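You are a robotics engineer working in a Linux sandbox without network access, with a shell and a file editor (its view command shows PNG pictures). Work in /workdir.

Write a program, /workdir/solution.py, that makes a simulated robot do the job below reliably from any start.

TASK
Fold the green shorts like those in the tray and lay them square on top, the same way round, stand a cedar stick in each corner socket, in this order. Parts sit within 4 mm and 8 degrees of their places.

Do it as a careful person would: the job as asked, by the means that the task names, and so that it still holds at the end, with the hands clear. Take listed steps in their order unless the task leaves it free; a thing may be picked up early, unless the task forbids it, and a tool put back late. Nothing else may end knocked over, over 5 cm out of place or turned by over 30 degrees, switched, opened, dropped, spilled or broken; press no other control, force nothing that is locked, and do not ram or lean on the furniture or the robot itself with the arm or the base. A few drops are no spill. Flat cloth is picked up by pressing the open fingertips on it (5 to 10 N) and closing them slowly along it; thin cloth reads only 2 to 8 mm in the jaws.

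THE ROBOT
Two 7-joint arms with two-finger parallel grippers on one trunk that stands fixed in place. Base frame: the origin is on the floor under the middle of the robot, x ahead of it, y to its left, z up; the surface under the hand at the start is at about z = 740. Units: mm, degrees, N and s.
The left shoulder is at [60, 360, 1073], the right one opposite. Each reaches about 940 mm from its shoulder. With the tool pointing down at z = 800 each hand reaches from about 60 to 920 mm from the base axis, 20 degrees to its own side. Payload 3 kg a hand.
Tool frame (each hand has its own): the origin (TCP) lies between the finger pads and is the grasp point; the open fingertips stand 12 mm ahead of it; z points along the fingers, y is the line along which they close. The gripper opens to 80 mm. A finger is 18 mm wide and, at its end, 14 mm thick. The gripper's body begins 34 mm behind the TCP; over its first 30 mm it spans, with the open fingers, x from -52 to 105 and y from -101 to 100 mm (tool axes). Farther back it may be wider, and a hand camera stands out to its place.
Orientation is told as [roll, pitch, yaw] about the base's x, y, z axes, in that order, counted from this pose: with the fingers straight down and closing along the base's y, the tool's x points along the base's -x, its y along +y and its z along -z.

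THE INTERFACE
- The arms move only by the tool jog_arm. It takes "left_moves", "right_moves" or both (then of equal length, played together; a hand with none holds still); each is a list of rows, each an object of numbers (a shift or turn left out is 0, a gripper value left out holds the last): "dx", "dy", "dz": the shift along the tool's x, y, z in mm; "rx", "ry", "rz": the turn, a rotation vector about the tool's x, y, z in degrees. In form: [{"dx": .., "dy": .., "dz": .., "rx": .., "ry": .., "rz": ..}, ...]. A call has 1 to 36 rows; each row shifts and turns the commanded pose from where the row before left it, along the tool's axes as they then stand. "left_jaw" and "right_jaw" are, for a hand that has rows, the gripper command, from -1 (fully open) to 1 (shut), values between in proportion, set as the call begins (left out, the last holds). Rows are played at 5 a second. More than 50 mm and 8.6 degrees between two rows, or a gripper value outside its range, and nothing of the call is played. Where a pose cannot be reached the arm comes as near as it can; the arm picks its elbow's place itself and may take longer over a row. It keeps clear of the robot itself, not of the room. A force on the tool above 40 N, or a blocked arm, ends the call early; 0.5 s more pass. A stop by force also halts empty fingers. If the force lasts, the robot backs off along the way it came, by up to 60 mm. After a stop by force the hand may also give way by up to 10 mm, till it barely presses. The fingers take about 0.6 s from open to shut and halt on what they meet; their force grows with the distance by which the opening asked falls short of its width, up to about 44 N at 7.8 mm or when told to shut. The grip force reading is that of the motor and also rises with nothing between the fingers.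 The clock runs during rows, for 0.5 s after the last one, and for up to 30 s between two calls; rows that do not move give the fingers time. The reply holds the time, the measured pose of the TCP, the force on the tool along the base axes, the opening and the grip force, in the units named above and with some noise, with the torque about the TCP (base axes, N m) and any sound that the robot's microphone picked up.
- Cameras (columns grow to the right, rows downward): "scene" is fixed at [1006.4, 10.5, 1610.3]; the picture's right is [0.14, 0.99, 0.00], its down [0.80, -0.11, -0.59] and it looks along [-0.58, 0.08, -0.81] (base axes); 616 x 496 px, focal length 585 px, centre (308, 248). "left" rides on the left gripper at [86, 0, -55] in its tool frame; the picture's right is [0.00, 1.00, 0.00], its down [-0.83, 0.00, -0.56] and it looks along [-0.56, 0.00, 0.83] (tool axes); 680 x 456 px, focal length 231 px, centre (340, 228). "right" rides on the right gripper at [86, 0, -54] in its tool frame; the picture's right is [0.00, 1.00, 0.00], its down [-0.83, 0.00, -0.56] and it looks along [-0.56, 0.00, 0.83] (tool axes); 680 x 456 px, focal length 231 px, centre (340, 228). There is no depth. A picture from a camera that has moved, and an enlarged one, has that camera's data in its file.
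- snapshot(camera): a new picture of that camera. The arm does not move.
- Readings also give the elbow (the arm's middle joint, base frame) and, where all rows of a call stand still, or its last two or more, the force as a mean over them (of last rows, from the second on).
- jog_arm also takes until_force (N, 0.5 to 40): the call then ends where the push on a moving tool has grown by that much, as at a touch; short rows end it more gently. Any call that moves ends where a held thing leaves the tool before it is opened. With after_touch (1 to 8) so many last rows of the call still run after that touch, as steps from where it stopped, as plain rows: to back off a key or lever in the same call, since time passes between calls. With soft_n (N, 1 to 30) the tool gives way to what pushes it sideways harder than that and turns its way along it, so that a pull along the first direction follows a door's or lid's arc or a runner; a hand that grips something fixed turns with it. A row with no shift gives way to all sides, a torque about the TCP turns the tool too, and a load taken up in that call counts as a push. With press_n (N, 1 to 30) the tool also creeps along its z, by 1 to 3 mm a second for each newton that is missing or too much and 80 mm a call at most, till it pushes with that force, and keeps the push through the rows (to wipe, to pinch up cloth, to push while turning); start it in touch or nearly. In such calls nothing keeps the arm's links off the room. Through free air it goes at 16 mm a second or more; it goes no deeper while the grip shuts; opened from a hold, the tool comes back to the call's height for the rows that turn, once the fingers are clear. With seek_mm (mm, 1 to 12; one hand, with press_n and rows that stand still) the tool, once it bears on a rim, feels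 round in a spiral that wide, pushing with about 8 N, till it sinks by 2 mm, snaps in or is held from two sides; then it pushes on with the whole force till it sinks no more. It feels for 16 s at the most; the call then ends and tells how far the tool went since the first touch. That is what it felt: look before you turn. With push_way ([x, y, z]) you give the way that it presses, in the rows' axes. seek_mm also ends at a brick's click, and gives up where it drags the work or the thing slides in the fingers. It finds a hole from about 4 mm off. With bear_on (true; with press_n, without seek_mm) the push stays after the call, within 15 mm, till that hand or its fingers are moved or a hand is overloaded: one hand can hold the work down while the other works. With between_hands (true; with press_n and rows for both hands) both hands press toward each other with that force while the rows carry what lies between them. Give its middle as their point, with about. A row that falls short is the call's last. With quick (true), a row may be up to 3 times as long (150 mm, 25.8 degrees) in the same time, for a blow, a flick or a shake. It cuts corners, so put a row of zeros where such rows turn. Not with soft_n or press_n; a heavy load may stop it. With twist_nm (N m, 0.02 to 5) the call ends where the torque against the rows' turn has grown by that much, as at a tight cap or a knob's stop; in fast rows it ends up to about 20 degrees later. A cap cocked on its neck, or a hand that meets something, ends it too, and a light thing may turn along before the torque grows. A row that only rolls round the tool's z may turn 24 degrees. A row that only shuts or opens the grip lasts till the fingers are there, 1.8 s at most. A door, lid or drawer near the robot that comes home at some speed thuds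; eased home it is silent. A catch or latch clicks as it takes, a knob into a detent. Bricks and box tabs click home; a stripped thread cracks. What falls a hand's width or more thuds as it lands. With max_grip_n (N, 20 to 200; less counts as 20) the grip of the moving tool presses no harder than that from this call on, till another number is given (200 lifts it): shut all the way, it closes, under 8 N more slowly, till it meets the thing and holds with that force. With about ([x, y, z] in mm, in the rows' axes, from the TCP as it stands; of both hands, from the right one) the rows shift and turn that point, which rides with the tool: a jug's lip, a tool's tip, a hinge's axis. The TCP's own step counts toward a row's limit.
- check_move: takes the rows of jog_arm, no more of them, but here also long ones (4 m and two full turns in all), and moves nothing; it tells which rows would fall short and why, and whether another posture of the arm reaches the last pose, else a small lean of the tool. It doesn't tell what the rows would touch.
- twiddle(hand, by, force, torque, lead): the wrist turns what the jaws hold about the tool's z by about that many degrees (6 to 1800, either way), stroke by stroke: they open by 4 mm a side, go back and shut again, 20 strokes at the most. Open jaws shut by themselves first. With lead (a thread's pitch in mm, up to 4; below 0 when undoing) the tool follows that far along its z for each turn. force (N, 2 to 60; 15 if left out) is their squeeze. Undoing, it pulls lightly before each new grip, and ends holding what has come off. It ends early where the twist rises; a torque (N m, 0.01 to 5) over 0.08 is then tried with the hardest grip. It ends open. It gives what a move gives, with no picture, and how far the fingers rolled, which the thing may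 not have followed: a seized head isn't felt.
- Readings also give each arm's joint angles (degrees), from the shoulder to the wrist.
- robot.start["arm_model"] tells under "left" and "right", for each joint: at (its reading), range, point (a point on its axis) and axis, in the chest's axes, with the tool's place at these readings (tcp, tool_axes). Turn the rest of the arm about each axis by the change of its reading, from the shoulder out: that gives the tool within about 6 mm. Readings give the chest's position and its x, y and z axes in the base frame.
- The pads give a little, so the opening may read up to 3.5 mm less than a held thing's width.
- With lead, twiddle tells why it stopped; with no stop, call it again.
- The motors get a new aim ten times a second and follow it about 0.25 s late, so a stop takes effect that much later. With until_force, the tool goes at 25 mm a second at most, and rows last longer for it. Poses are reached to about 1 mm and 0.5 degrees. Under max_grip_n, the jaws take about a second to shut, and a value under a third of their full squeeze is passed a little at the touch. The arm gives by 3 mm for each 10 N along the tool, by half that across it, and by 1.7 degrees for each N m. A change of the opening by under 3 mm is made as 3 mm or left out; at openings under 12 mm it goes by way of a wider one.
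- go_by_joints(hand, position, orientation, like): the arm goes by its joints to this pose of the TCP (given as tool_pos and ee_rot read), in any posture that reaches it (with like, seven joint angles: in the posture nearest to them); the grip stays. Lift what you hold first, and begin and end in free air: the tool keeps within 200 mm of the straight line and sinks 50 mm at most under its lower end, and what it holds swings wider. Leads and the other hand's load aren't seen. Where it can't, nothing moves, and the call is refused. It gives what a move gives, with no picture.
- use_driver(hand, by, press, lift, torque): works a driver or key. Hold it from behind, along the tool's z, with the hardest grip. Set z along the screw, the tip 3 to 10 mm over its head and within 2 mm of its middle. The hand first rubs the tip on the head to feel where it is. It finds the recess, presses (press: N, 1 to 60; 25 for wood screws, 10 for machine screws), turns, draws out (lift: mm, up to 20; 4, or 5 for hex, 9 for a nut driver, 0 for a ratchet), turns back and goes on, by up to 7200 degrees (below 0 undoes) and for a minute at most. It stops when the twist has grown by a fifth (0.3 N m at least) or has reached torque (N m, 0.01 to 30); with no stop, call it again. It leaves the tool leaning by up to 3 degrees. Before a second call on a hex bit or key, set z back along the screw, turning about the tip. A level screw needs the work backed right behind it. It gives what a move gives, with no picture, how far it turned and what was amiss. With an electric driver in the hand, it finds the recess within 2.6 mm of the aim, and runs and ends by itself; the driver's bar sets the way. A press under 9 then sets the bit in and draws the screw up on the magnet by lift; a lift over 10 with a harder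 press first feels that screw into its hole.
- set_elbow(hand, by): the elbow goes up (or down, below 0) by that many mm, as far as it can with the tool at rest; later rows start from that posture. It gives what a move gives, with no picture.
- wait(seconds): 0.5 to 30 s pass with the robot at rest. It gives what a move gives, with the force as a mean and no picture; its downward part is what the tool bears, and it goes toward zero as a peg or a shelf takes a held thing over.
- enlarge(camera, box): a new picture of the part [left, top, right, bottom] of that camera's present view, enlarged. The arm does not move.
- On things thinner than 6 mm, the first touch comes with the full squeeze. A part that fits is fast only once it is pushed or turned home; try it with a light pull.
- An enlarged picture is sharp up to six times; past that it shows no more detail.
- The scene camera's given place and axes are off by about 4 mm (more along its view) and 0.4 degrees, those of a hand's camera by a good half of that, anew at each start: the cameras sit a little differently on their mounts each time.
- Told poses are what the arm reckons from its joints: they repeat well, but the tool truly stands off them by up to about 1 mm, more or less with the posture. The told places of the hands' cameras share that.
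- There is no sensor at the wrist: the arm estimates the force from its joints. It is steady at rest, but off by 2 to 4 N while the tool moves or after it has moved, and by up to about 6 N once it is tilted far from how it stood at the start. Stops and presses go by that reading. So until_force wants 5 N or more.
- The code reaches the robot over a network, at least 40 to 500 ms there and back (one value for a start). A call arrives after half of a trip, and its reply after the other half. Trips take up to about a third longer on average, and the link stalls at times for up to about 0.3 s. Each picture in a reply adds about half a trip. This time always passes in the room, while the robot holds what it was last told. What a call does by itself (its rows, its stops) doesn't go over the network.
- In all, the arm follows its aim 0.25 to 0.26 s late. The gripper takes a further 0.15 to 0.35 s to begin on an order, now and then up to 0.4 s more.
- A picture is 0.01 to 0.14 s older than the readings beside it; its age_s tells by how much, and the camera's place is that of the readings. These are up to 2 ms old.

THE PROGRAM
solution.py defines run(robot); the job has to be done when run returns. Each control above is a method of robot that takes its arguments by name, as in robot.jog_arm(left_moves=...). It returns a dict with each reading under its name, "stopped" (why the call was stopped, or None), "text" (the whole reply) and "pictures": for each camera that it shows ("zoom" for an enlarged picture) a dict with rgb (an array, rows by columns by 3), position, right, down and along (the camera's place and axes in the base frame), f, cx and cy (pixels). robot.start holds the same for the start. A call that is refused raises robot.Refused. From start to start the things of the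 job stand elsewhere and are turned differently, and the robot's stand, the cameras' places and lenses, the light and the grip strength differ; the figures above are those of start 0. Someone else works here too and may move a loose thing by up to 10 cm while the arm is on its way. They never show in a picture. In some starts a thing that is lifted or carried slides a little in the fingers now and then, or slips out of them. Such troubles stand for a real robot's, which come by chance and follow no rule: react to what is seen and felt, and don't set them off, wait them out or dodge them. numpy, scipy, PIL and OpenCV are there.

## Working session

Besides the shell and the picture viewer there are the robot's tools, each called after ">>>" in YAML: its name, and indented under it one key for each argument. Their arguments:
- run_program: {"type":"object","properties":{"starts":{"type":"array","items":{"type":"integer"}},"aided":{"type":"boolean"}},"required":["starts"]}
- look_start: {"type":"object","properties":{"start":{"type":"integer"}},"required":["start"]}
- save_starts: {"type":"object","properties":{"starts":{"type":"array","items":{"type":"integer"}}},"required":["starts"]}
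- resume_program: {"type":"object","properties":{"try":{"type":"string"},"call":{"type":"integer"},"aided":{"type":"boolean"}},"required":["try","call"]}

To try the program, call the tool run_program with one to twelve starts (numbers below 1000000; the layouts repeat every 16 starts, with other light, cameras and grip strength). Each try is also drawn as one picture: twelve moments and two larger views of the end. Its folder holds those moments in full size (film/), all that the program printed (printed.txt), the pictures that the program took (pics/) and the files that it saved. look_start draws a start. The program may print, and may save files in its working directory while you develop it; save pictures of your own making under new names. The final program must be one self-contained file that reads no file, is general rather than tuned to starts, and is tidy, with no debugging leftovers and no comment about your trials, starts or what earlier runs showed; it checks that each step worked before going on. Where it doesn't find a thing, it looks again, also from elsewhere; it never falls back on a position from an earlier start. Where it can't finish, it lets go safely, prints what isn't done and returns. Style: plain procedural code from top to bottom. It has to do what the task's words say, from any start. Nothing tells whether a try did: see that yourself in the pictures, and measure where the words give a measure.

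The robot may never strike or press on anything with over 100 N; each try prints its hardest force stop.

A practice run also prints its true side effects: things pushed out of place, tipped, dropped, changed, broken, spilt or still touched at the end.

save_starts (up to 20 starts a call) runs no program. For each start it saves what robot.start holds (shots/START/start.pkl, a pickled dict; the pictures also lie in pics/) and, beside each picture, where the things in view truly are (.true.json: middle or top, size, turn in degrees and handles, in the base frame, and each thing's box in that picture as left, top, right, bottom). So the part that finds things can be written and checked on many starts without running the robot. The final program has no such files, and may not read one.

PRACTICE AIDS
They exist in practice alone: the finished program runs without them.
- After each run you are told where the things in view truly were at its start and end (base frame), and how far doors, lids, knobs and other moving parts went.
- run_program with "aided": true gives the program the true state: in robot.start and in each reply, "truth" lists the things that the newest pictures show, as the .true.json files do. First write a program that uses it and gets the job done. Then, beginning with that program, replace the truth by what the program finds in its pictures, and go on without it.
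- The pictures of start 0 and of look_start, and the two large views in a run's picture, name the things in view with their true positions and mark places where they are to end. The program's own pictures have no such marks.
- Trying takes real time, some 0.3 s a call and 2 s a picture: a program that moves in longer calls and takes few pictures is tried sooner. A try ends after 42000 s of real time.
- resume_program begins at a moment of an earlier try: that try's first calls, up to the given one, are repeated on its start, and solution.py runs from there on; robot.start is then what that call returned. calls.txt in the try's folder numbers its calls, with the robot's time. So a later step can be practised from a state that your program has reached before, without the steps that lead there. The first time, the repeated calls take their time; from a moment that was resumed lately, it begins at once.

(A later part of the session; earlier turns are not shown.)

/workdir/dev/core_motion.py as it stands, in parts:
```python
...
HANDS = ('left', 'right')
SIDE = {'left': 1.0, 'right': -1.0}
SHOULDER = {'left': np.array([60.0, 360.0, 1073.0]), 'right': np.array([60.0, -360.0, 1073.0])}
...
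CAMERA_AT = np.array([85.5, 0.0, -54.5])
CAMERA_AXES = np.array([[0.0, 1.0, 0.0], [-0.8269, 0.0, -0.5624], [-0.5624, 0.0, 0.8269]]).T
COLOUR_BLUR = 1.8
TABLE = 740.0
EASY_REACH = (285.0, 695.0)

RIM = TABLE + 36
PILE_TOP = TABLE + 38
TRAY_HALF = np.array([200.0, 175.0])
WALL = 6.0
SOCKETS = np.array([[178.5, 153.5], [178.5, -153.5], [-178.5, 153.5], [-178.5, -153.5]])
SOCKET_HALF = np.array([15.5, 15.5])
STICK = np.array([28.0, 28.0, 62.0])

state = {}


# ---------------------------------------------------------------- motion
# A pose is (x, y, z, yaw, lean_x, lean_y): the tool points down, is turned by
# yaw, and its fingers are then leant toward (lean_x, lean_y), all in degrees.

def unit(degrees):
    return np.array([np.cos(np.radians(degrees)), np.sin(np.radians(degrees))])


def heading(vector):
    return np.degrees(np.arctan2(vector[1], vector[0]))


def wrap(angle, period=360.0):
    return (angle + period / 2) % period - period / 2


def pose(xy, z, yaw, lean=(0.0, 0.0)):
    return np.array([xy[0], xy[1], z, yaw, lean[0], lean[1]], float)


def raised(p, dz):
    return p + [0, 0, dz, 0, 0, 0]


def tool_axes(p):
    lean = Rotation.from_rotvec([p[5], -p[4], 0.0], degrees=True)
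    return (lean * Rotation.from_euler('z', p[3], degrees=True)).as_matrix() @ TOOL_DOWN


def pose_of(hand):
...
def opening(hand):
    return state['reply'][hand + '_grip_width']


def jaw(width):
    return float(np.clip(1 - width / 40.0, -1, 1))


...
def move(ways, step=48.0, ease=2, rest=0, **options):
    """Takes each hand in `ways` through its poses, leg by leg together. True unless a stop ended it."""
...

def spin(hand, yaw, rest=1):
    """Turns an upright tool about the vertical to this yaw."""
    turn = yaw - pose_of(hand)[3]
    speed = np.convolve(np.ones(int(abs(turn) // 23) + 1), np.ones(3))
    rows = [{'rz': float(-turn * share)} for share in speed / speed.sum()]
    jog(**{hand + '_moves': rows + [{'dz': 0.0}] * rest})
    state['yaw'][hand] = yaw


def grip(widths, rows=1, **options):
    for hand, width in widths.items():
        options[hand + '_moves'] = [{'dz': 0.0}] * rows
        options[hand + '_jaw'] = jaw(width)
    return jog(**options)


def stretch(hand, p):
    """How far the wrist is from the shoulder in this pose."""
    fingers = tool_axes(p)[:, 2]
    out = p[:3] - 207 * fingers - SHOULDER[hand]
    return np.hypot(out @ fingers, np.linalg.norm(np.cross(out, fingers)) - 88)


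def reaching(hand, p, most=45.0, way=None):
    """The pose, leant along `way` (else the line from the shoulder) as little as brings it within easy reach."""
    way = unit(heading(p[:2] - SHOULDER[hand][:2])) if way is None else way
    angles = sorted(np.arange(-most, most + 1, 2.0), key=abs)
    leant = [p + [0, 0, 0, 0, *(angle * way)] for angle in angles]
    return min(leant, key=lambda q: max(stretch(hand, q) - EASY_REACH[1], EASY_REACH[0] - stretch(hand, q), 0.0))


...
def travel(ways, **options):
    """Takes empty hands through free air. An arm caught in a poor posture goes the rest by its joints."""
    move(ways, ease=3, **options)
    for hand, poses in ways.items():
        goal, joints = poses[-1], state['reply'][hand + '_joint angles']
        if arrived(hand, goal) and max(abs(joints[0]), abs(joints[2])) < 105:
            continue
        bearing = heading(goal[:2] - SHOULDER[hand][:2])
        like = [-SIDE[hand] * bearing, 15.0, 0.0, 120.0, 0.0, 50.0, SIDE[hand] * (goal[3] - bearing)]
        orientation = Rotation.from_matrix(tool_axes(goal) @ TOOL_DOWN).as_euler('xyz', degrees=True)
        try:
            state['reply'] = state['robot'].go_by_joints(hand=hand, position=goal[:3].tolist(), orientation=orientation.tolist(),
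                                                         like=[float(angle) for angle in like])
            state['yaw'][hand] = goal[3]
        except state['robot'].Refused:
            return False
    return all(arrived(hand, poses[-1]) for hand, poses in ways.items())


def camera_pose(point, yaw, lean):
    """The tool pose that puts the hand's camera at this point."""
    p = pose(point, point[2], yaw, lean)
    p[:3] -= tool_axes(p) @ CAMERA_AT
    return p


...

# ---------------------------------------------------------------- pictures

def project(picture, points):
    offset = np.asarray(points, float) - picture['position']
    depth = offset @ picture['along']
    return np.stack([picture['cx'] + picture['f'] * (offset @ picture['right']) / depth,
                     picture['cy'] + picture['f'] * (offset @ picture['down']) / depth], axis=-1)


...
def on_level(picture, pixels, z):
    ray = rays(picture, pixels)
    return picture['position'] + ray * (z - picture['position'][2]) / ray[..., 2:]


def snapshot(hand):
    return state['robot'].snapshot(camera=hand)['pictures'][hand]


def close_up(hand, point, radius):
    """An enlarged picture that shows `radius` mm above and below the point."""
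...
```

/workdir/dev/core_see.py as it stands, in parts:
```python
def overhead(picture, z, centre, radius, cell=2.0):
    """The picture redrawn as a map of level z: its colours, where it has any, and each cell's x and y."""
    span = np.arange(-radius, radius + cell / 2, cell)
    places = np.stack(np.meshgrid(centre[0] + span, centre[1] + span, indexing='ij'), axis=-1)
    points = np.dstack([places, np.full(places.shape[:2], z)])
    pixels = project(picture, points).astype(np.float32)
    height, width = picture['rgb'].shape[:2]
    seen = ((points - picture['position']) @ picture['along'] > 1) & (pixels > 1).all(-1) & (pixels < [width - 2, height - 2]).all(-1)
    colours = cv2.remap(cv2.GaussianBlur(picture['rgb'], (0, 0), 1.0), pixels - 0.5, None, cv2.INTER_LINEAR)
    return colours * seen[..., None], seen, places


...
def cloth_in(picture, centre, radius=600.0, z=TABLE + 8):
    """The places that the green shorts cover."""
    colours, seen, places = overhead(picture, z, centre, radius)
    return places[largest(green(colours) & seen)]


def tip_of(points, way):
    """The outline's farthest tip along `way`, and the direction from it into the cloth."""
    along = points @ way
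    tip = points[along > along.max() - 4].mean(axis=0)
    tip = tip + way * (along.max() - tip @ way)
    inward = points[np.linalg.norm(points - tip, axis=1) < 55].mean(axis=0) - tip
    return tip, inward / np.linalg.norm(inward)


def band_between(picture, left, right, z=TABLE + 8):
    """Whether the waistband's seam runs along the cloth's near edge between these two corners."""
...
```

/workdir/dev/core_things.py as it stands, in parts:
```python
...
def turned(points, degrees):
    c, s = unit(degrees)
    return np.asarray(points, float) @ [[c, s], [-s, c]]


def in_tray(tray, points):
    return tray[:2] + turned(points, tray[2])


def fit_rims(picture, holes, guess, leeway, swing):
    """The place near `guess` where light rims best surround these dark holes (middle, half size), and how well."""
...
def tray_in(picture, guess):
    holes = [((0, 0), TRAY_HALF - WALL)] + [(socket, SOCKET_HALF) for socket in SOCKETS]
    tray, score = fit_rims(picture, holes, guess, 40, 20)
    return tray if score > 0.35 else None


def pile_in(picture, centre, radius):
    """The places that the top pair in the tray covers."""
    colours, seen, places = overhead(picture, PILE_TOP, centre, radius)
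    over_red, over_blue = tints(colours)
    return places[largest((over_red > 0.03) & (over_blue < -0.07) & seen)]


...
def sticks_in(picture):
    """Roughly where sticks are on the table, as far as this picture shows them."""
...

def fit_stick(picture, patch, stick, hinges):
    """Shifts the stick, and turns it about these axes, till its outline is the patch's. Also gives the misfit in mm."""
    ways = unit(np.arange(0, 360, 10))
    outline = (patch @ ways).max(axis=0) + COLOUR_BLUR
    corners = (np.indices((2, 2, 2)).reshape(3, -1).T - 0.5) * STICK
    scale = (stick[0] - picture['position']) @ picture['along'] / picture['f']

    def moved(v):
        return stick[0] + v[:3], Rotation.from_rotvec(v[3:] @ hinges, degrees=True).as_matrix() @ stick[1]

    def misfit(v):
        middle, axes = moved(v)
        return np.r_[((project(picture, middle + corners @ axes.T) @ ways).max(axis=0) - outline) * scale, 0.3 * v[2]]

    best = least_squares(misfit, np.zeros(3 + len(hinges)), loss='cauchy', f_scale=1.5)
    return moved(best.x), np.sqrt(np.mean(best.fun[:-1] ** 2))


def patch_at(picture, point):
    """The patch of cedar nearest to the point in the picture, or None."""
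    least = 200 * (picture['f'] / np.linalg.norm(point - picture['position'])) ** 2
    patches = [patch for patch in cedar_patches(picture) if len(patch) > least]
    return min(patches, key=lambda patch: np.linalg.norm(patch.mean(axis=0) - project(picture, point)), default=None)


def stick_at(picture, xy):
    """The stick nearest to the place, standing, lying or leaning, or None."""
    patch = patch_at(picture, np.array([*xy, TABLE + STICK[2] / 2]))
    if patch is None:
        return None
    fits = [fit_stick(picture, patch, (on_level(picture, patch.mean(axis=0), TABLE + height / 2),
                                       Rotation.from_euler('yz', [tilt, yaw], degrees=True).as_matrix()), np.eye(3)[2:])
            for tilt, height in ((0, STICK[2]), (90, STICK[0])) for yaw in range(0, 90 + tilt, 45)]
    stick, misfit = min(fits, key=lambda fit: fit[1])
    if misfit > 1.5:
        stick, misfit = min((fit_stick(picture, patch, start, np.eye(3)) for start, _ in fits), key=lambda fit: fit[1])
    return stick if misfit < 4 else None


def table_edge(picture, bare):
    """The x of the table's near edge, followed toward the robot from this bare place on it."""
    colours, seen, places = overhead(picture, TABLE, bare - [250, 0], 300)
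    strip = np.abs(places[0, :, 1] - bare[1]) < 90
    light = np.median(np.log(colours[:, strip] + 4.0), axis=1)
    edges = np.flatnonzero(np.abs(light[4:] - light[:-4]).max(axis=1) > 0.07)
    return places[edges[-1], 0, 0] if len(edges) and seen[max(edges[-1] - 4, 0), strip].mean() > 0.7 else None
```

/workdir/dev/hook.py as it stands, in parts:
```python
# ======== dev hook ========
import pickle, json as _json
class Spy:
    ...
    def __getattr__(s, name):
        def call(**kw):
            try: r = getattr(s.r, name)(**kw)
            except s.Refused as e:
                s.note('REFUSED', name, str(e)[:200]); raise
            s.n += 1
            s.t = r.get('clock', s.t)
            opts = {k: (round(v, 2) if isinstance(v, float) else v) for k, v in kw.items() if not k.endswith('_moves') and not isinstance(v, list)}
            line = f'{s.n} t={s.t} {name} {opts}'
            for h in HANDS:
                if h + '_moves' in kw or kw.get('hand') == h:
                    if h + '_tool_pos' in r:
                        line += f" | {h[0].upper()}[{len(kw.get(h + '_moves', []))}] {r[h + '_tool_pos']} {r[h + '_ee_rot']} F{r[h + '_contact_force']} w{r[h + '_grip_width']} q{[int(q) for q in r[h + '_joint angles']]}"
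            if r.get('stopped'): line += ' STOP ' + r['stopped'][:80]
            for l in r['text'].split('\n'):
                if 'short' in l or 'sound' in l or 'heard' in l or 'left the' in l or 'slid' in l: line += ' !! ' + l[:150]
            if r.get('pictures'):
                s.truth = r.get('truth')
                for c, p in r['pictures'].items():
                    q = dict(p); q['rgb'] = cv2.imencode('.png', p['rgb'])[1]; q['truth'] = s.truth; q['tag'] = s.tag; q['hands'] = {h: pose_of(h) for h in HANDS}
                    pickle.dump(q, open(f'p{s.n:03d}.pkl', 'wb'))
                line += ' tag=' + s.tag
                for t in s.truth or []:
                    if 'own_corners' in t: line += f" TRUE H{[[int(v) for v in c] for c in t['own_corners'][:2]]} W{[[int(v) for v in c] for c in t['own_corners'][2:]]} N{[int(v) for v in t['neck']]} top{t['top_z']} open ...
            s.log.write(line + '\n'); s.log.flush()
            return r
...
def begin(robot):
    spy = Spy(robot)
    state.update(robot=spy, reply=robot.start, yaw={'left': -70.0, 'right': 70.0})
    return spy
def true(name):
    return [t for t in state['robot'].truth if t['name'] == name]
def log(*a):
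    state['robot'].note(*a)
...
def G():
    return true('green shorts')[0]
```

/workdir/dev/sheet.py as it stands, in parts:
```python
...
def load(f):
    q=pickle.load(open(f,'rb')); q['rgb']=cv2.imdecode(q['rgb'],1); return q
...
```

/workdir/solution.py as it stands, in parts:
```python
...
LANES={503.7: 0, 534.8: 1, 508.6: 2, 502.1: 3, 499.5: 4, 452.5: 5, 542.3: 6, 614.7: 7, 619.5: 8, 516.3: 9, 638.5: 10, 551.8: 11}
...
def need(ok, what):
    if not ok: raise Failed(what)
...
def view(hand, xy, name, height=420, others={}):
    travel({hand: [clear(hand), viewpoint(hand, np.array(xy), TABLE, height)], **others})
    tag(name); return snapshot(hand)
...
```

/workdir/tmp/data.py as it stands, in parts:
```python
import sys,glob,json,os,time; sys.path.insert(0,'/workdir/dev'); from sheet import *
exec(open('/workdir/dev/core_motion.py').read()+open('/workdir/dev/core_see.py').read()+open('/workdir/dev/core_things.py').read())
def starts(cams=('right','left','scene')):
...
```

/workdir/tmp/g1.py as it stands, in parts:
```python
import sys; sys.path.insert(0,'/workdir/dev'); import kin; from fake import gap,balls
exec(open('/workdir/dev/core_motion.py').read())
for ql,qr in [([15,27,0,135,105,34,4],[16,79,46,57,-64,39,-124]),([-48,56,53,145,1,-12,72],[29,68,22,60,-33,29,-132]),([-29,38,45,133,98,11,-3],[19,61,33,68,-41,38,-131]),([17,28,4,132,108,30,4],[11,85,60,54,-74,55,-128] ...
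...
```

```bash
cd /workdir; cp dev/core_motion.py dev/old_motion.py; python - <<'E'
s=open('/workdir/dev/core_motion.py').read()
s=s.replace("""STICK = np.array([28.0, 28.0, 62.0])
""","""STICK = np.array([28.0, 28.0, 62.0])
SEATED_TOP = TABLE + 67
STICK_HOLD = 51.0

WORK_PLACE = np.array([650.0, -235.0, 0.0])
CLOTH_LINE = 285.0
LOOKOUTS = np.array([[530.0, -110.0], [480.0, 120.0], [600.0, -380.0]])
REST = {'left': np.array([600.0, 520.0, 1000.0, 0, 0, 0]), 'right': np.array([610.0, -320.0, 1000.0, 60, 0, 0])}
""")
s=s.replace("""def unit(degrees):""","""def need(condition, trouble):
    if not condition:
        raise RuntimeError(trouble)


def unit(degrees):""")
s=s.replace("""def raised(p, dz):""","""def tilted(point, yaw, tilt):
    \"\"\"A pose leant about the jaws' closing line, so that the hand's camera rises.\"\"\"
    return pose(point, point[2], yaw, -tilt * unit(yaw))


def raised(p, dz):""")
a=s.index("def spin("); b=s.index("def grip(")
s=s[:a]+'''def move_both(*pairs, **options):
    return move({hand: [pair[hand] for pair in pairs] for hand in HANDS}, **options)


'''+s[b:]
s=s.replace("""def reaching(hand""","""def bearing(hand, xy):
    return heading(np.asarray(xy[:2]) - SHOULDER[hand][:2])


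def strain(hand, p):
    \"\"\"By how much the pose lies outside the arm's easy reach or the wrist's range.\"\"\"
    turn = SIDE[hand] * (bearing(hand, p) - p[3])
    return max(stretch(hand, p) - EASY_REACH[1], EASY_REACH[0] - stretch(hand, p), 3 * (turn - 190), -3 * (105 + turn), 0.0)


def reaching(hand""")
s=s.replace("way = unit(heading(p[:2] - SHOULDER[hand][:2])) if way is None else way","way = unit(bearing(hand, p)) if way is None else way")
s=s.replace("""        bearing = heading(goal[:2] - SHOULDER[hand][:2])
        like = [-SIDE[hand] * bearing, 15.0, 0.0, 120.0, 0.0, 50.0, SIDE[hand] * (goal[3] - bearing)]
""","""        like = [-SIDE[hand] * bearing(hand, goal), 15.0, 0.0, 120.0, 0.0, 50.0, SIDE[hand] * (goal[3] - bearing(hand, goal))]
""")
s=s.replace("""        except state['robot'].Refused:
            return False
""","""        except state['robot'].Refused:
            continue
""")
a=s.index("def camera_pose("); b=s.index("# ---------------------------------------------------------------- pictures")
s=s[:a]+'''def clear_of_things(hand):
    p = pose_of(hand)
    return reaching(hand, raised(p, max(0, TABLE + 140 - p[2])), 30)


def to_rest(hand):
    return {hand: [clear_of_things(hand), REST[hand]]}


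def viewpoint(hand, xy, height, yaw=None):
    """A pose from which the hand's camera looks down at the place, as steeply as the arm's reach allows."""
    way = unit(bearing(hand, xy))
    yaw = heading(way) if yaw is None else yaw
    for slant in range(0, 62, 2):
        p = pose(xy - height * np.tan(np.radians(slant)) * way, TABLE + height, yaw, slant * way - 22 * unit(yaw))
        p[:3] -= tool_axes(p) @ CAMERA_AT
        if stretch(hand, p) < EASY_REACH[1]:
            break
    return p


def look_from_above(hand, xy, height, yaw=None, meanwhile=None):
    travel({hand: [clear_of_things(hand), viewpoint(hand, np.asarray(xy), height, yaw)], **(meanwhile or {})})


'''+s[b:]
s=s.replace("""def snapshot(hand):
    return state['robot'].snapshot(camera=hand)['pictures'][hand]
""","""def view(hand, xy, height, meanwhile=None):
    look_from_above(hand, xy, height, meanwhile=meanwhile)
    return state['robot'].snapshot(camera=hand)['pictures'][hand]
""")
open('/workdir/dev/core_motion.py','w').write(s)

s=open('/workdir/dev/core_things.py').read()
a=s.index("def fit_stick("); b=s.index("def patch_at(")
s=s[:a]+'''def fit_stick(picture, patch, stick, hinges, leeway):
    """Moves the stick (by about `leeway` in height) and turns it about these axes till its outline is the patch's."""
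    ways = unit(np.arange(0, 360, 10))
    outline = (patch @ ways).max(axis=0)
    corners = (np.indices((2, 2, 2)).reshape(3, -1).T - 0.5) * STICK
    scale = (stick[0] - picture['position']) @ picture['along'] / picture['f']

    def moved(v):
        return stick[0] + v[1:4], Rotation.from_rotvec(v[4:] @ hinges, degrees=True).as_matrix() @ stick[1]

    def misfit(v):
        middle, axes = moved(v)
        gaps = (project(picture, middle + corners @ axes.T) @ ways).max(axis=0) - outline - COLOUR_BLUR - v[0]
        return np.r_[gaps * scale, 2 * v[0], 2 * v[3] / leeway]

    best = least_squares(misfit, np.zeros(4 + len(hinges)), loss='soft_l1', f_scale=1.5)
    return moved(best.x), np.sqrt(np.mean(best.fun ** 2))


'''+s[b:]
s=s.replace("""as_matrix()), np.eye(3)[2:])
""","""as_matrix()), np.eye(3)[2:], 1)
""").replace("fit_stick(picture, patch, start, np.eye(3))","fit_stick(picture, patch, start, np.eye(3), 60)")
a=s.index("def table_edge(")
s=s[:a]+'''def seated(picture, tray, socket):
    """Whether a stick stands right down in this socket, in a picture taken from over the tray's middle."""
    top = np.array([*in_tray(tray, socket), SEATED_TOP])
    patch = patch_at(picture, top)
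    if patch is None:
        return False
    outward = turned(on_level(picture, patch, SEATED_TOP)[:, :2] - top[:2], -tray[2]) * np.sign(socket)
    return (np.abs(outward.max(axis=0) - 12) < 6).all()


def table_edge(picture, tray):
    """The x of the first long straight edge in front of the tray, or None."""
    colours, seen, places = overhead(picture, TABLE, tray[:2] + [-200, 250], 380)
    light = np.log(colours + 4.0)
    steps = np.where(seen[4:] & seen[:-4], np.abs(light[4:] - light[:-4]).max(axis=-1), 0)
    edges = places[:-4, 0, 0][np.median(steps, axis=1) > 0.07]
    return max(edges[edges < tray[0] - TRAY_HALF[0] - 30], default=None)
'''
open('/workdir/dev/core_things.py','w').write(s)
E
sed -i 's/COLOUR_BLUR = 1.8/COLOUR_BLUR = 2.5/' dev/core_motion.py
cat > dev/core_sticks.py <<'E'

# ---------------------------------------------------------------- the tray

def find_tray(guess):
    """Looks at the tray from above. Gives its place and the picture."""
    for aside in ([0, 0], [-70, 60], [-40, -90]):
        look_from_above('right', guess[:2] + aside, 470)
        picture = close_up('right', [*guess[:2], RIM], 290)
        tray = tray_in(picture, guess)
        if tray is not None:
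            log('tray', tray, [t['centre'] for t in true('storage tray')])  #dev
            return tray, picture
    raise RuntimeError('the tray is not to be seen')


def survey():
    """Finds the tray by the pile in it, and the table's near edge."""
    for lookout in LOOKOUTS:
        picture = view('right', lookout, 560, to_rest('left'))
        pile = pile_in(picture, lookout, 600)
        if len(pile) < 5000:
            continue
        tray = tray_in(picture, np.array([*(pile.min(axis=0) + pile.max(axis=0)) / 2, 0.0]))
        edge = None if tray is None else table_edge(picture, tray)
        if edge is not None:
            log('edge', edge - tray[0])  #dev
            return find_tray(tray)[0], edge
    raise RuntimeError('the tray or the edge of the table is not to be seen')


def slide_tray(tray, goal, by_sticks):
    """Slides the tray with both hands, by its near wall or by the sticks in its near sockets."""
    def holds(place):
        if by_sticks:
            return {hand: pose(in_tray(place, socket), SEATED_TOP - 9, place[2]) for hand, socket in zip(HANDS, SOCKETS[2:])}
        return {hand: pose(in_tray(place, [WALL / 2 - TRAY_HALF[0], 20 + 95 * SIDE[hand]]), RIM - 2, place[2] - 90 * SIDE[hand])
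                for hand in HANDS}

    first, last = holds(tray), holds(goal)
    for hand in HANDS if by_sticks else ():
        first[hand][4:] = last[hand][4:] = reaching(hand, last[hand], 16, unit(0))[4:]
    width, thickness = (48, STICK[0]) if by_sticks else (36, WALL)
    above = {hand: [clear_of_things(hand), raised(first[hand], 80)] for hand in HANDS}
    if travel(above, left_jaw=jaw(width), right_jaw=jaw(width)) and move_both(first, step=30, ease=3):
        grip(dict.fromkeys(HANDS, 0))
        if all(abs(opening(hand) - thickness) < 4 for hand in HANDS):
            move_both(last, step=20, ease=3, rest=1)
        grip(dict.fromkeys(HANDS, width))
    move_both({hand: raised(pose_of(hand), 110) for hand in HANDS})
    travel(to_rest('left'))


def bring_tray(tray, goal, by_sticks=False):
    """Gets the tray to the goal. Gives its place and a picture of it there."""
    for _ in range(3):
        slide_tray(tray, goal, by_sticks)
        tray, picture = find_tray(np.array([*pose_of('right')[:2] + ([179, 154] if by_sticks else [197, 75]), goal[2]]))
        if np.linalg.norm(tray[:2] - goal[:2]) < 8 and abs(tray[2] - goal[2]) < 2:
            return tray, picture
    raise RuntimeError('the tray does not slide to its place')


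# ---------------------------------------------------------------- the sticks
# The right hand holds a stick STICK_HOLD above its foot, tilted as its reach asks.

def holds_stick():
    return abs(opening('right') - STICK[0]) < 3.5


def look_at_stick(xy, others, yaw=None):
    """The stick near this place (or None), and where the other sticks are."""
    look_from_above('right', xy, 230, yaw)
    picture = close_up('right', [*xy, TABLE + 40], 120)
    stick = stick_at(picture, xy)
    if stick is None:
        return None, others
    log('stick', stick[0], heading(stick[1][:, 0]), stick[1][2, 2], [(t['centre'], t['yaw']) for t in true('cedar stick') if np.linalg.norm(t['centre'] - stick[0]) < 40])  #dev
    others = [other for other in others if np.linalg.norm(other - xy) > 80] + sticks_in(picture)
    return stick, [other for other in others if np.linalg.norm(other - stick[0][:2]) > 22]


def stands_on_table(stick):
    return abs(stick[1][2, 2]) > 0.98 and stick[0][2] < TABLE + 45


def stick_grasps(stick, others, tilts):
    """Ways to take the stick by its upper end: the pose, its tilt, the tilt that holds the stick upright, and its risk."""
    middle, axes = stick
    for across in np.vstack([axes.T[:2], -axes.T[:2]]):
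        yaw = wrap(heading(across) - 135) + 45
        up = max(axes[:, 2], -axes[:, 2], key=lambda end: end[2] + 0.3 * end[:2] @ unit(yaw))
        slope = heading([up[2], up[:2] @ unit(yaw)])
        point = np.maximum(middle + (STICK_HOLD - STICK[2] / 2) * up, [-np.inf, -np.inf, TABLE + 18])
        for tilt in tilts:
            low_parts = [(0, 34), (0, -34)] + [(62, y) for y in range(-100, 101, 25) if tilt > 20]
            room = min((np.linalg.norm(point[:2] + turned(low_parts, yaw) - other, axis=1).min() for other in others), default=99)
            risk = 4 * max(34 - room, 0) + 300 * abs(across[2]) + 20 * max(abs(tilt - slope) - 53, 0) + 0.5 * tilt
            yield tilted(point, yaw, tilt), tilt, np.clip(tilt - slope, -38, 38), risk


def carrying_path(corners, yaws, tilts):
    """Poses from corner to corner. After the first leg the tool turns and tilts evenly from its first values to its last."""
    corners = np.array(corners)
    marks = np.r_[0.0, np.cumsum(np.linalg.norm(np.diff(corners, axis=0), axis=1) + 1e-3)]
    stops = np.union1d(marks[1:], np.linspace(marks[1], marks[-1], 14))
    return [tilted([np.interp(stop, marks, column) for column in corners.T], np.interp(stop, marks[[1, -1]], yaws),
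                   np.interp(stop, marks[[1, -1]], tilts)) for stop in stops]


def carry_stick(stick, others, route, lift, tilts, yaws):
    """Takes the stick in the easiest way and carries it along the route, its foot `lift` over the table."""
    plans = []
    for grasp, tilt, upright, risk in stick_grasps(stick, others, tilts):
        corners = [grasp[:3]] + [[*xy, TABLE + STICK_HOLD + lift] for xy in [grasp[:2], *route]]
        for yaw in yaws:
            path = carrying_path(corners, [grasp[3], yaw], [tilt, upright])
            effort = max(strain('right', p) for p in [grasp, *path]) + 0.04 * (abs(yaw - grasp[3]) + abs(grasp[3] - pose_of('right')[3]))
            plans.append((risk + effort, grasp, path))
    _, grasp, path = min(plans, key=lambda plan: plan[0])
    log('plan', _, grasp, path[-1])  #dev
    if travel({'right': [raised(grasp, 70)]}, right_jaw=jaw(52)) and move({'right': [grasp]}, step=30):
        grip({'right': 0}, max_grip_n=200)
        if holds_stick() and move({'right': path}, step=40, ease=3) and holds_stick():
            return True
    if holds_stick():
        move({'right': [raised(pose_of('right'), -lift)]}, step=10, until_force=8)
    release_stick()
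    return False


def release_stick():
    grip({'right': 46})
    move({'right': [raised(pose_of('right'), 75)]}, step=30)


def free_way(corners, others, tray):
    points = np.vstack([np.linspace(a, b, 40) for a, b in zip(corners, corners[1:])])
    off_tray = (np.abs(turned(points - tray[:2], -tray[2])) > TRAY_HALF + 20).any(axis=1).all()
    return off_tray and all(np.linalg.norm(points - other, axis=1).min() > 40 for other in others)


def park_stick(xy, sticks, tray, edge, row):
    """Stands the stick at the farthest free place of the row, keeping it just over the table where the way is free."""
    stick, others = look_at_stick(xy, sticks)
    if stick is None:
        return
    spot = max(row, key=lambda place: min([np.linalg.norm(place - other) for other in others] + [45]))
    start = stick[0][:2]
    routes = [[spot], [(edge + 60, start[1]), (edge + 60, spot[1]), spot]]
    routes = [route for route in routes if stands_on_table(stick) and free_way([start, *route], others, tray)]
    route, lift, yaws = (routes[0], 7, (-90, 90)) if routes else ([spot], 100, (90,))
    if carry_stick(stick, others, route, lift, (14, 26, 38), yaws):
        move({'right': [raised(pose_of('right'), 0.5 - lift)]}, step=20, ease=3)
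        release_stick()


def in_row(xy, row):
    return np.linalg.norm(row - xy, axis=1).min() < 22


def clear_sticks_away(tray, edge, row):
    """Lines the sticks up beside the tray, out of the way of the tray and the cloth."""
    misses = 0
    for _ in range(12):
        sticks = sticks_in(view('right', LOOKOUTS[misses % len(LOOKOUTS)], 560))
        loose = [xy for xy in sticks if not in_row(xy, row)]
        if loose:
            park_stick(min(loose, key=lambda xy: xy[1] + 0.7 * xy[0]), sticks, tray, edge, row)
        elif len(sticks) == len(SOCKETS) or misses == len(LOOKOUTS) - 1:
            return
        else:
            misses += 1
    raise RuntimeError('the sticks cannot be cleared away')


def aim_at_socket(tray, socket):
    """From a picture of the held stick beside the socket: the pose that has its foot upright on the socket's mouth."""
    p = pose_of('right')
    expected = p[:3] - [0, 0, STICK_HOLD - STICK[2] / 2]
    mouth = np.array([*in_tray(tray, socket), RIM])
    picture = close_up('right', (expected + mouth) / 2, 62)
    hole, score = fit_rims(picture, [((0, 0), SOCKET_HALF)], np.array([*mouth[:2], tray[2]]), 9, 0)
    patch = patch_at(picture, expected)
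    if patch is None or score < 0.3:
        log('no socket', score)  #dev
        return None
    square = Rotation.from_euler('z', p[3], degrees=True).as_matrix()
    (middle, axes), _ = fit_stick(picture, patch, (expected, square), square.T[1:2], 2)
    pitch = heading([axes[2, 2], axes[:2, 2] @ unit(p[3])])
    log('aim', hole, score, middle - expected, pitch, _, [t['centre'] for t in true('storage tray')], expected, [t['centre'] for t in true('cedar stick') if np.linalg.norm(t['centre'] - middle) < 20])  #dev
    aim = p + [0, 0, 0, 0, *(pitch * unit(p[3]) * (abs(pitch) > 2.5))]
    foot = tool_axes(aim) @ tool_axes(p).T @ (middle - axes[:, 2] * STICK[2] / 2 - p[:3])
    aim[:3] = [*hole[:2], RIM] - foot
    return aim


def socket_stick(xy, sticks, tray, socket):
    """Takes a stick from the row, low along the tray's end to the socket, and stands it in there."""
    stick, others = look_at_stick(xy, sticks, 90)
    if stick is None:
        return True
    if not stands_on_table(stick):
        return False
    end = np.sign(socket[0])
    route = [(tray[0] + 125 * end, stick[0][1]), in_tray(tray, [socket[0], SOCKETS[1, 1]]), in_tray(tray, socket * [1, 0.7])]
    if not carry_stick(stick, others, route, RIM - TABLE + 9, (14,), (180 + tray[2],)):
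        return True
    beside = pose_of('right')
    for _ in range(3):
        aim = aim_at_socket(tray, socket)
        if aim is None or not holds_stick():
            break
        move({'right': [raised(aim, 9), raised(aim, 4)]}, step=15, ease=3, rest=1)
        move({'right': [raised(aim, -24)]}, step=4, ease=1, until_force=6)
        if pose_of('right')[2] > aim[2] - 15:
            grip({'right': 0}, rows=3, press_n=9, seek_mm=5, push_way=(tool_axes(aim).T @ [0, 0, -1]).tolist())
            log(state['reply']['text'][-400:].replace('\n', ' | '))  #dev
        if pose_of('right')[2] < aim[2] - 12:
            release_stick()
            return True
        move({'right': [raised(aim, 9), beside]}, step=15, rest=1)
    move({'right': [raised(pose_of('right'), -45)]}, step=5, ease=1, until_force=6)
    release_stick()
    return True


def fill_sockets(tray, edge, row):
    """Stands a stick in each socket. Gives the tray's place, and how many sockets stay empty."""
    for attempts_left in range(12, -1, -1):
        tray, picture = find_tray(tray)
        empty = [socket for socket in SOCKETS if not seated(picture, tray, socket)]
        if not empty or not attempts_left:
            break
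        filled = [in_tray(tray, socket) for socket in SOCKETS if seated(picture, tray, socket)]
        for lookout in [None, *LOOKOUTS]:
            sticks = sticks_in(picture if lookout is None else view('right', lookout, 560))
            free = [xy for xy in sticks if all(np.linalg.norm(xy - place) > 35 for place in filled)]
            if free:
                break
        else:
            break
        xy = max(free, key=lambda xy: 1000 * in_row(xy, row) + np.sign(empty[0][0]) * xy[0])
        if not (in_row(xy, row) and socket_stick(xy, sticks, tray, empty[0])):
            park_stick(xy, sticks, tray, edge, row)
    return tray, len(empty)
E
cat > dev/core_cloth.py <<'E'

# ---------------------------------------------------------------- handling cloth

def holds_cloth(*hands):
    return all(1 < opening(hand) < 25 for hand in hands)


def pinch(poses, width):
    """Presses the open fingertips on the cloth, closes them and lifts a little. A hand that misses tries again, wider."""
    approach = {hand: [clear_of_things(hand), raised(p, 90)] for hand, p in poses.items()}
    need(travel(approach, **{hand + '_jaw': jaw(width) for hand in poses}), 'a hand cannot get to the cloth')
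    for wider, force in ((0, 7), (16, 9), (32, 10)):
        widths = dict.fromkeys(poses, min(width + wider, 80))
        if wider:
            grip(widths)
        move({hand: [p] for hand, p in poses.items()}, ease=3)
        grip(widths, rows=4, press_n=force)
        grip(dict.fromkeys(poses, 0), rows=5, press_n=force, max_grip_n=100)
        [state['robot'].snapshot(camera=hand) for hand in poses if PICS]  #dev
        move({hand: [raised(pose_of(hand), 30)] for hand in poses}, step=25)
        poses = {hand: p for hand, p in poses.items() if not holds_cloth(hand)}
        if not poses:
            return
        print('missed', sys._getframe(1).f_code.co_name, *poses)  #dev
    raise RuntimeError('the cloth is not caught')


def find_shorts(hand, xy, height, meanwhile=None):
    """Looks for the shorts from over this place, then from elsewhere. Gives the places they cover and the picture."""
    for place in (xy, xy + [-40, 220 * SIDE[hand]], xy + [-40, -330 * SIDE[hand]]):
        picture = view(hand, place, height, meanwhile)
        points = cloth_in(picture, place)
        if len(points) > 1000:
            return points, picture
    raise RuntimeError('the shorts are not to be seen')


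def easy_yaw(hand, xy, yaw):
    middle = bearing(hand, xy) - SIDE[hand] * 5
    return middle + wrap(yaw - middle, 180)


def at_tip(hand, points, way, depth):
    """The pose that pinches the outline's farthest tip along `way` from its two sides."""
    tip, inward = tip_of(points, way)
    return reaching(hand, pose(tip + depth * inward, TABLE + 17, easy_yaw(hand, tip, heading(inward))), 24)


def side_by_side(x, y, z, span, yaws, most=80, lean=0):
    return {hand: reaching(hand, pose((x, y + SIDE[hand] * span / 2), z, yaws[hand], (lean, 0)), most) for hand in HANDS}


def span_of_hands():
    return np.linalg.norm(pose_of('left')[:3] - pose_of('right')[:3])


def carry_cloth(*pairs, **options):
    need(move_both(*pairs, **options) and holds_cloth(*HANDS), 'the cloth slipped from a hand')


def tighten(most):
    """Parts the hands till the cloth between them is taut, or they are this far apart. Gives their distance."""
    more = (most - span_of_hands()) / 2
    if more > 2:
        move_both({hand: pose_of(hand) + [0, SIDE[hand] * more, 0, 0, 0, 0] for hand in HANDS}, step=5, ease=1, until_force=6)
    need(holds_cloth(*HANDS), 'the cloth slipped from a hand')
    log('span', span_of_hands())  #dev
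    return span_of_hands()


def trail(start, way, marks, yaw):
    """Poses of the left hand at these distances along `way` and heights over the table."""
    return [reaching('left', pose(start + way * distance, TABLE + height, yaw), 50) for distance, height in marks]


def put_cloth_down(edge):
    """Lays whatever the hands hold on the free part of the table, and takes them away."""
    holders = [hand for hand in HANDS if holds_cloth(hand)][:1]
    for hand in HANDS:
        if hand not in holders:
            grip({hand: 60})
            travel(to_rest(hand))
    for hand in holders:
        yaw = np.clip(pose_of(hand)[3], -70, 70) * (hand == 'left') + 60 * (hand == 'right')
        above = reaching(hand, raised(pose_of(hand), max(TABLE + 500 - pose_of(hand)[2], 0)))
        move({hand: [above] + [reaching(hand, pose((max(edge + 190, 600), 190), TABLE + height, yaw)) for height in (560, 110)]}, ease=3)
        grip({hand: 60})
        travel(to_rest(hand))


# ---------------------------------------------------------------- spreading the shorts
# Hung by one point, the shorts trail a corner of a hem lowest; hung by that, the other leg's.

def pick_up_shorts(tray):
    """The left hand takes the shorts wherever they lie, and holds them high."""
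    points, _ = find_shorts('left', np.array([620.0, 230.0]), 520, to_rest('right'))
    on_table = points[(np.abs(points - tray[:2]) > TRAY_HALF + 35).any(axis=1)]
    if len(on_table) > 2000:
        middle = on_table.mean(axis=0)
        tail = on_table[np.argmax(np.linalg.norm(on_table - middle, axis=1))] - middle
        place = on_table[np.argmin(np.linalg.norm(on_table - middle - 0.42 * tail, axis=1))]
        p = reaching('left', pose(place, TABLE + 32, easy_yaw('left', place, heading(tail))), 20)
        need(travel({'left': [raised(p, 100)]}, left_jaw=jaw(60)), 'a hand cannot get to the cloth')
        move({'left': [p]})
        grip({'left': 0}, max_grip_n=100)
        move({'left': [raised(p, 40)]})
        if not holds_cloth('left'):
            pinch({'left': raised(p, -13)}, 60)
    else:
        middle = tray[:2] + [-30, 70]
        pinch({'left': reaching('left', pose(middle, PILE_TOP + 36, -45), 20)}, 60)
    need(move({'left': [reaching('left', pose(middle, TABLE + 440, 0))]}), 'the cloth slipped from a hand')


def take_first_corner(start):
    """Trails the hanging shorts over the table, lets go, and takes the tip that trailed last."""
    way = unit(78)
    path = trail(start, way, [(0, 650), (50, 560), (540, 120), (620, 80)], 0)
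    need(move({'left': path[:1]}, ease=4, rest=2) and move({'left': path[1:]}, step=40, ease=3), 'the cloth slipped from a hand')
    grip({'left': 60})
    points, _ = find_shorts('left', start + way * 280, 450)
    pinch({'left': at_tip('left', points, -way, 22)}, 60)


def take_second_corner(start):
    """The left hand hangs the shorts by their corner and trails their lower end, whose tip the right hand takes."""
    way, p = unit(65), pose_of('left')
    path = trail(start, way, [(0, 705), (35, 645), (130, 615), (380, 435)], -110)
    lifting = trail(p[:2], way, [(100, 310)], p[3]) + trail(p[:2], way, [(100, 660)], -110)
    need(move({'left': lifting + path[:1]}, ease=5, rest=2) and move({'left': path[1:]}, step=40, ease=3), 'the cloth slipped from a hand')
    points = cloth_in(view('right', start + way * 100, 330), start + way * 100)
    need(len(points) > 1000 and holds_cloth('left'), 'the lower end of the shorts is not to be seen')
    pinch({'right': at_tip('right', points, -way, 20)}, 56)


def lay_by_corners(near):
    """Stretches the shorts between the hands and lays them down away from the robot, their lower edge at x = near."""
    def hands(x, z):
        return side_by_side(x, CLOTH_LINE, TABLE + z, span, {'left': -90, 'right': 90})

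    span, far = min(span_of_hands(), 530) - 10, 845
    carry_cloth({hand: raised(pose_of(hand), 150 if pose_of(hand)[2] < TABLE + 160 else 20) for hand in HANDS},
                hands(near + 40, 550), ease=4, rest=1)
    span = min(tighten(605) - 40, 550)
    carry_cloth(hands(near - 15, 495), ease=3, rest=3)
    carry_cloth(hands(near + 25, 420), hands(near + 110, 380), hands(far, 460 + near - far), step=35, ease=3)
    grip(dict.fromkeys(HANDS, 70))


def spread_shorts(tray, edge):
    """Gets the shorts lying open with their waistband toward the robot. Gives the places they cover."""
    start, near = np.array([max(edge + 125, 490), 75]), max(edge + 55, 455)
    pick_up_shorts(tray)
    take_first_corner(start)
    take_second_corner(start)
    for regrips_left in (2, 1, 0):
        lay_by_corners(near)
        points, picture = find_shorts('left', np.array([near + 130, CLOTH_LINE]), 520, to_rest('right'))
        left, right = tip_of(points, unit(152))[0], tip_of(points, unit(208))[0]
        log('waist', np.linalg.norm(left - right), len(points) * 4)  #dev
        need(area_of(points) > 112000, 'the shorts lie bunched')
        if 230 < np.linalg.norm(left - right) < 410 and band_between(picture, left, right):
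            return points
        need(regrips_left, 'the waistband is not found')
        nearer = 'right' if tip_of(points, unit(180))[0][1] < CLOTH_LINE + 30 else 'left'
        print('regrip', nearer)  #dev
        pinch({hand: at_tip(hand, points, unit(180 if hand == nearer else 75 * SIDE[hand]), 20) for hand in HANDS}, 56)


def open_legs(points, edge):
    """Peels the shorts up by the waist till the legs' inner flaps fall open, and lays them back. Gives the places held."""
    def hands(x, z, most, lean):
        return side_by_side(x, CLOTH_LINE, TABLE + z, span, {'left': -45, 'right': 45}, most, lean)

    corners = {hand: at_tip(hand, points, unit(180 - 28 * SIDE[hand]), 19) for hand in HANDS}
    for hand in HANDS:
        corners[hand][3] = -45 * SIDE[hand]
    pinch(corners, 54)
    span, start, end = span_of_hands() - 6, pose_of('left')[0], max(edge - 45, 390)
    height = 385
    height = [385, 345][LANE % 2]  #dev
    top = min(start + height + 10, 835)
    carry_cloth(hands(start + 110, 160, 30, 10), hands(top, height, 80, 15), step=40, ease=3, rest=3)
    if span < 320:
        span = tighten(335) - 6
    carry_cloth(hands(top - 25, min(top - end - 10, height - 20), 80, 15), hands(end + 60, 90, 10, 10), hands(end, 24, 0, 4), step=35, ease=3)
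    held = {hand: pose_of(hand)[:2] for hand in HANDS}
    grip(dict.fromkeys(HANDS, 60))
    return held


# ---------------------------------------------------------------- folding the shorts

def take_side_seams(waist):
    """Each hand pinches a side seam where the fold across is to run."""
    points, _ = find_shorts('left', (waist['left'] + waist['right']) / 2 + [220, 0], 540, to_rest('right'))
    log('area', area_of(points))  #dev
    seams = {}
    for hand in HANDS:
        ring = points[(np.abs(np.linalg.norm(points - waist[hand], axis=1) - FOLD_DEPTH) < 2) & (points[:, 0] > waist[hand][0])]
        need(len(ring), 'the shorts do not lie flat')
        seam = ring[np.argmax(SIDE[hand] * ring[:, 1])]
        seams[hand] = reaching(hand, pose(seam - [0, 15 * SIDE[hand]], TABLE + 17, 90 - (hand == 'left') * 2), 16)
    log('seams', seams['left'][:2], seams['right'][:2])  #dev
    pinch(seams, 40)


def lay_folded_across(pile):
    """Hangs the shorts from their side seams and lays them down doubled, the right half on the pile. Gives the places held."""
    def hands(x, z, most=60, y=middle, drop=30):
        pair = side_by_side(x, y, TABLE + z, span, {'left': 88, 'right': 90}, most, 10)
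        return {'left': raised(pair['left'], -drop), 'right': pair['right']}

    fold, span = pile[0] - 133, span_of_hands() - 6
    carry_cloth({hand: raised(pose_of(hand), 145) for hand in HANDS}, hands(pose_of('left')[0], 330, y=CLOTH_LINE - 40, drop=0),
                hands(fold + 200, 390, drop=0), ease=4, rest=1)
    span = tighten(540) - 6
    need(span > 470, 'the side seams are not caught')
    carry_cloth(hands(fold + 375, 355), ease=3, rest=3)
    carry_cloth(hands(fold + 335, 315), hands(fold + 255, 280), hands(fold + 150, 195, 10), hands(fold + 55, 108, 0), hands(fold, 59, 0),
                step=30, ease=3)
    held = {hand: pose_of(hand)[:2] for hand in HANDS}
    grip(dict.fromkeys(HANDS, 40))
    travel({'left': [clear_of_things('left'), pose((580, 480), TABLE + 240, 60)], 'right': [raised(pose_of('right'), 90)]})
    return held


def fold_along(held):
    """Turns the left half over onto the right: the right hand leads with the hem, the left follows with the fold."""
    middle = (held['left'] + held['right']) / 2
    picture = view('right', middle + [130, 20], 480)
    left_hem = tip_of(cloth_in(picture, middle + [130, 0]), unit(55))[0]
    right_hem = tip_of(cloth_in(picture, middle + [130, 0], z=PILE_TOP + 7), unit(-60))[0]
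    log('hems', left_hem - held['left'], right_hem - held['right'])  #dev
    need(np.linalg.norm(left_hem - held['left'] - [175, 40]) < 60, 'the left leg does not lie flat')
    move({'right': [pose(middle + [180, 60], TABLE + 220, 190)]})
    pinch({'right': reaching('right', pose(left_hem + 17 * unit(225), TABLE + 17, 205), 26)}, 46)
    need(move({'right': [pose(held['left'] + 172 * unit(-36), TABLE + 55, 144, (6, 8))]}, step=30, ease=3), 'the cloth slipped from a hand')
    pinch({'left': pose(held['left'] + [3, -4], TABLE + 17, 88, (0, -12))}, 36)
    pairs = []
    for x, y, z, hem_way, hem_rise, yaw in ((25, 205, 110, -42, 10, 80), (75, 125, 200, -50, 0, 50), (100, 20, 235, -55, -15, 20),
                                            (95, -90, 210, -54, -40, -10), (75, -175, 120, -45, 0, -30)):
        xy = middle + [x, y]
        pairs.append({'left': pose(xy, TABLE + z, min(yaw, bearing('left', xy) + 105), 10 * unit(hem_way) + [0, -25]),
                      'right': pose(xy + 165 * unit(hem_way), TABLE + z + hem_rise, hem_way + 180, [0, 5] - 8 * unit(hem_way))})
    last = pairs[-1]
    last['right'][:3] = [*(right_hem + 15 * unit(135)), PILE_TOP + 28]
    apart = last['left'][:3] - last['right'][:3]
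    last['left'][:3] = last['right'][:3] + apart * 168 / np.linalg.norm(apart)
    carry_cloth(*pairs, step=30, ease=3)
    move({'right': [raised(last['right'], -9)]})
    grip({'right': 36})
    move({'right': [raised(pose_of('right'), 90), pose((640, -580), TABLE + 260, 120)]})
    closing = [pose(held['right'] + [55, 45], PILE_TOP + 82, -45, (10, -15)), pose(held['right'] + [25, 0], PILE_TOP + 47, -85, (12, -12)),
               pose(held['right'], PILE_TOP + 25, -90, (12, -12))]
    need(move({'left': closing}, step=20, ease=3), 'the cloth slipped from a hand')
    grip({'left': 36})
    travel({'left': [raised(pose_of('left'), 100), REST['left']]})


def smooth(pile):
    """Strokes the top layer toward its open edge, which turns back a corner that lies folded over."""
    for x, y in ((-105, -150), (-40, -140), (30, -110), (105, -70)):
        start, end = (pose(pile + [x, y + lead], PILE_TOP + 32, 90) for lead in (130, 0))
        move({'right': [raised(start, 60), start, end, raised(end, 60)]}, step=30, right_jaw=jaw(20))


def inspect(pile):
    look_from_above('right', pile, 460)
    picture = close_up('right', [*pile, PILE_TOP + 12], 230)
    H = np.array(G()['own_corners']); print('rel', (H - [*pile, 778]).astype(int).tolist(), (np.array(G()['neck']) - [*pile, 778]).astype(int).tolist(), G()['top_z'])  #dev
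    return picture


def fold_shorts(tray, pile, edge):
    for attempt in range(2):
        try:
            points = spread_shorts(tray, edge)
            if DIRECT:  #dev
                take_side_seams({h: tip_of(points, unit(180 - 28 * SIDE[h]))[0] + [9, -5 * SIDE[h]] for h in HANDS})  #dev
            else:  #dev
                take_side_seams(open_legs(points, edge))
            fold_along(lay_folded_across(pile))
            inspect(pile)
            smooth(pile)
            inspect(pile)
            return True
        except RuntimeError as trouble:
            print('Starting the fold again:', trouble, state['robot'].t)
            put_cloth_down(edge)
            if state['robot'].t > 260: return False  #dev
    return False


def run(robot):
    state.update(robot=robot, reply=robot.start, yaw={'left': -70.0, 'right': 70.0})
    begin(robot)  #dev
    try:
        home, edge = survey()
        row = np.array([[max(edge + 60, 525) + 70 * place, min(home[1], WORK_PLACE[1]) - 222] for place in (3, 2, 1, 0)])
        clear_sticks_away(home, edge, row)
        tray, picture = bring_tray(home, WORK_PLACE)
        outline = pile_in(picture, tray[:2], 260)
        pile = (outline.min(axis=0) + outline.max(axis=0)) / 2
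        log('pile', pile, np.ptp(outline, axis=0), true('folded blue shorts')[0]['centre'])  #dev
        folded = fold_shorts(tray, pile, edge)
        tray, empty = fill_sockets(tray, edge, row)
        bring_tray(tray, home, by_sticks=not empty)
        print('empty', empty)
    except RuntimeError as trouble:
        print('Not done:', trouble)
    travel({**to_rest('left'), **to_rest('right')})
E
python - <<'E'
s=open('/workdir/dev/core_cloth.py').read()
s=s.replace("""    def hands(x, z, most=60, y=middle, drop=30):""","""    def hands(x, z, most=60, y=pile[1] + 168, drop=30):""")
open('/workdir/dev/core_cloth.py','w').write(s)
s=open('/workdir/dev/core_see.py').read()
s=s.replace("def tip_of(","def area_of(points):\n    return len(points) * CELL ** 2\n\n\ndef tip_of(").replace("radius, cell=2.0)","radius, cell=CELL)")
open('/workdir/dev/core_see.py','w').write(s)
s=open('/workdir/dev/core_motion.py').read()
s=s.replace("TABLE = 740.0\n","CELL = 2.0\nTABLE = 740.0\n").replace("CLOTH_LINE = 285.0\n","CLOTH_LINE = 285.0\nFOLD_DEPTH = 265.0\n")
open('/workdir/dev/core_motion.py','w').write(s)
s=open('/workdir/dev/hook.py').read()
s=s.replace("import pickle, json as _json","import pickle, sys")
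s=s.replace("""            s.n += 1
""","""            s.n += 1
            f = sys._getframe(1); names = []
            while f and f.f_code.co_name != 'run': names.append(f.f_code.co_name); f = f.f_back
            skip = ('jog', 'move', 'move_both', 'grip', 'travel', 'view', 'close_up', 'look_from_above', 'find_shorts', 'carry_cloth', '<listcomp>', 'call')
            names = [n for n in names if n not in skip] + ['run', 'run']
            s.tag = names[0] if names[0] != 'pinch' else 'pinch_' + names[1]
""").replace("line = f'{s.n} t={s.t} {name} {opts}'","line = f'{s.n} t={s.t} {name} <{s.tag}> {opts}'")
s=s.replace("""    state.update(robot=spy, reply=robot.start, yaw={'left': -70.0, 'right': 70.0})
""","""    state['robot'] = spy
    global LANE, DIRECT
    LANE = LANES.get(robot.start['left_tool_pos'][0], 0); DIRECT = LANE in (0, 1, 2, 3)
""").replace("def true(name):\n    return [t for t in state['robot'].truth if","PICS = False\ndef true(name):\n    return [t for t in state['robot'].truth or [] if")
open('/workdir/dev/hook.py','w').write(s)
E
cat > dev/build.py <<'E'
# usage: build.py start start ... (dev build, lane index by start) | build.py final
import sys,pickle
parts=[open('/workdir/dev/'+f).read() for f in ('core_motion.py','core_see.py','core_things.py','core_sticks.py','core_cloth.py')]
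src='\n'.join(parts)
if sys.argv[1]=='final':
    src=''.join(l for l in src.splitlines(True) if not l.rstrip().endswith('#dev'))
else:
    lanes={pickle.load(open(f'/workdir/shots/{k}/start.pkl','rb'))['left_tool_pos'][0]:i for i,k in enumerate(sys.argv[1:]) if k!='-'}
    src+=open('/workdir/dev/hook.py').read()+f'\nLANES={lanes}\n'
open('/workdir/solution.py','w').write(src)
E
python dev/build.py 9 10 11 15 4 0 2 3 6 12 8 7; python -c "exec(open('/workdir/solution.py').read())"; wc -l solution.py
```

```text
1062 solution.py
```

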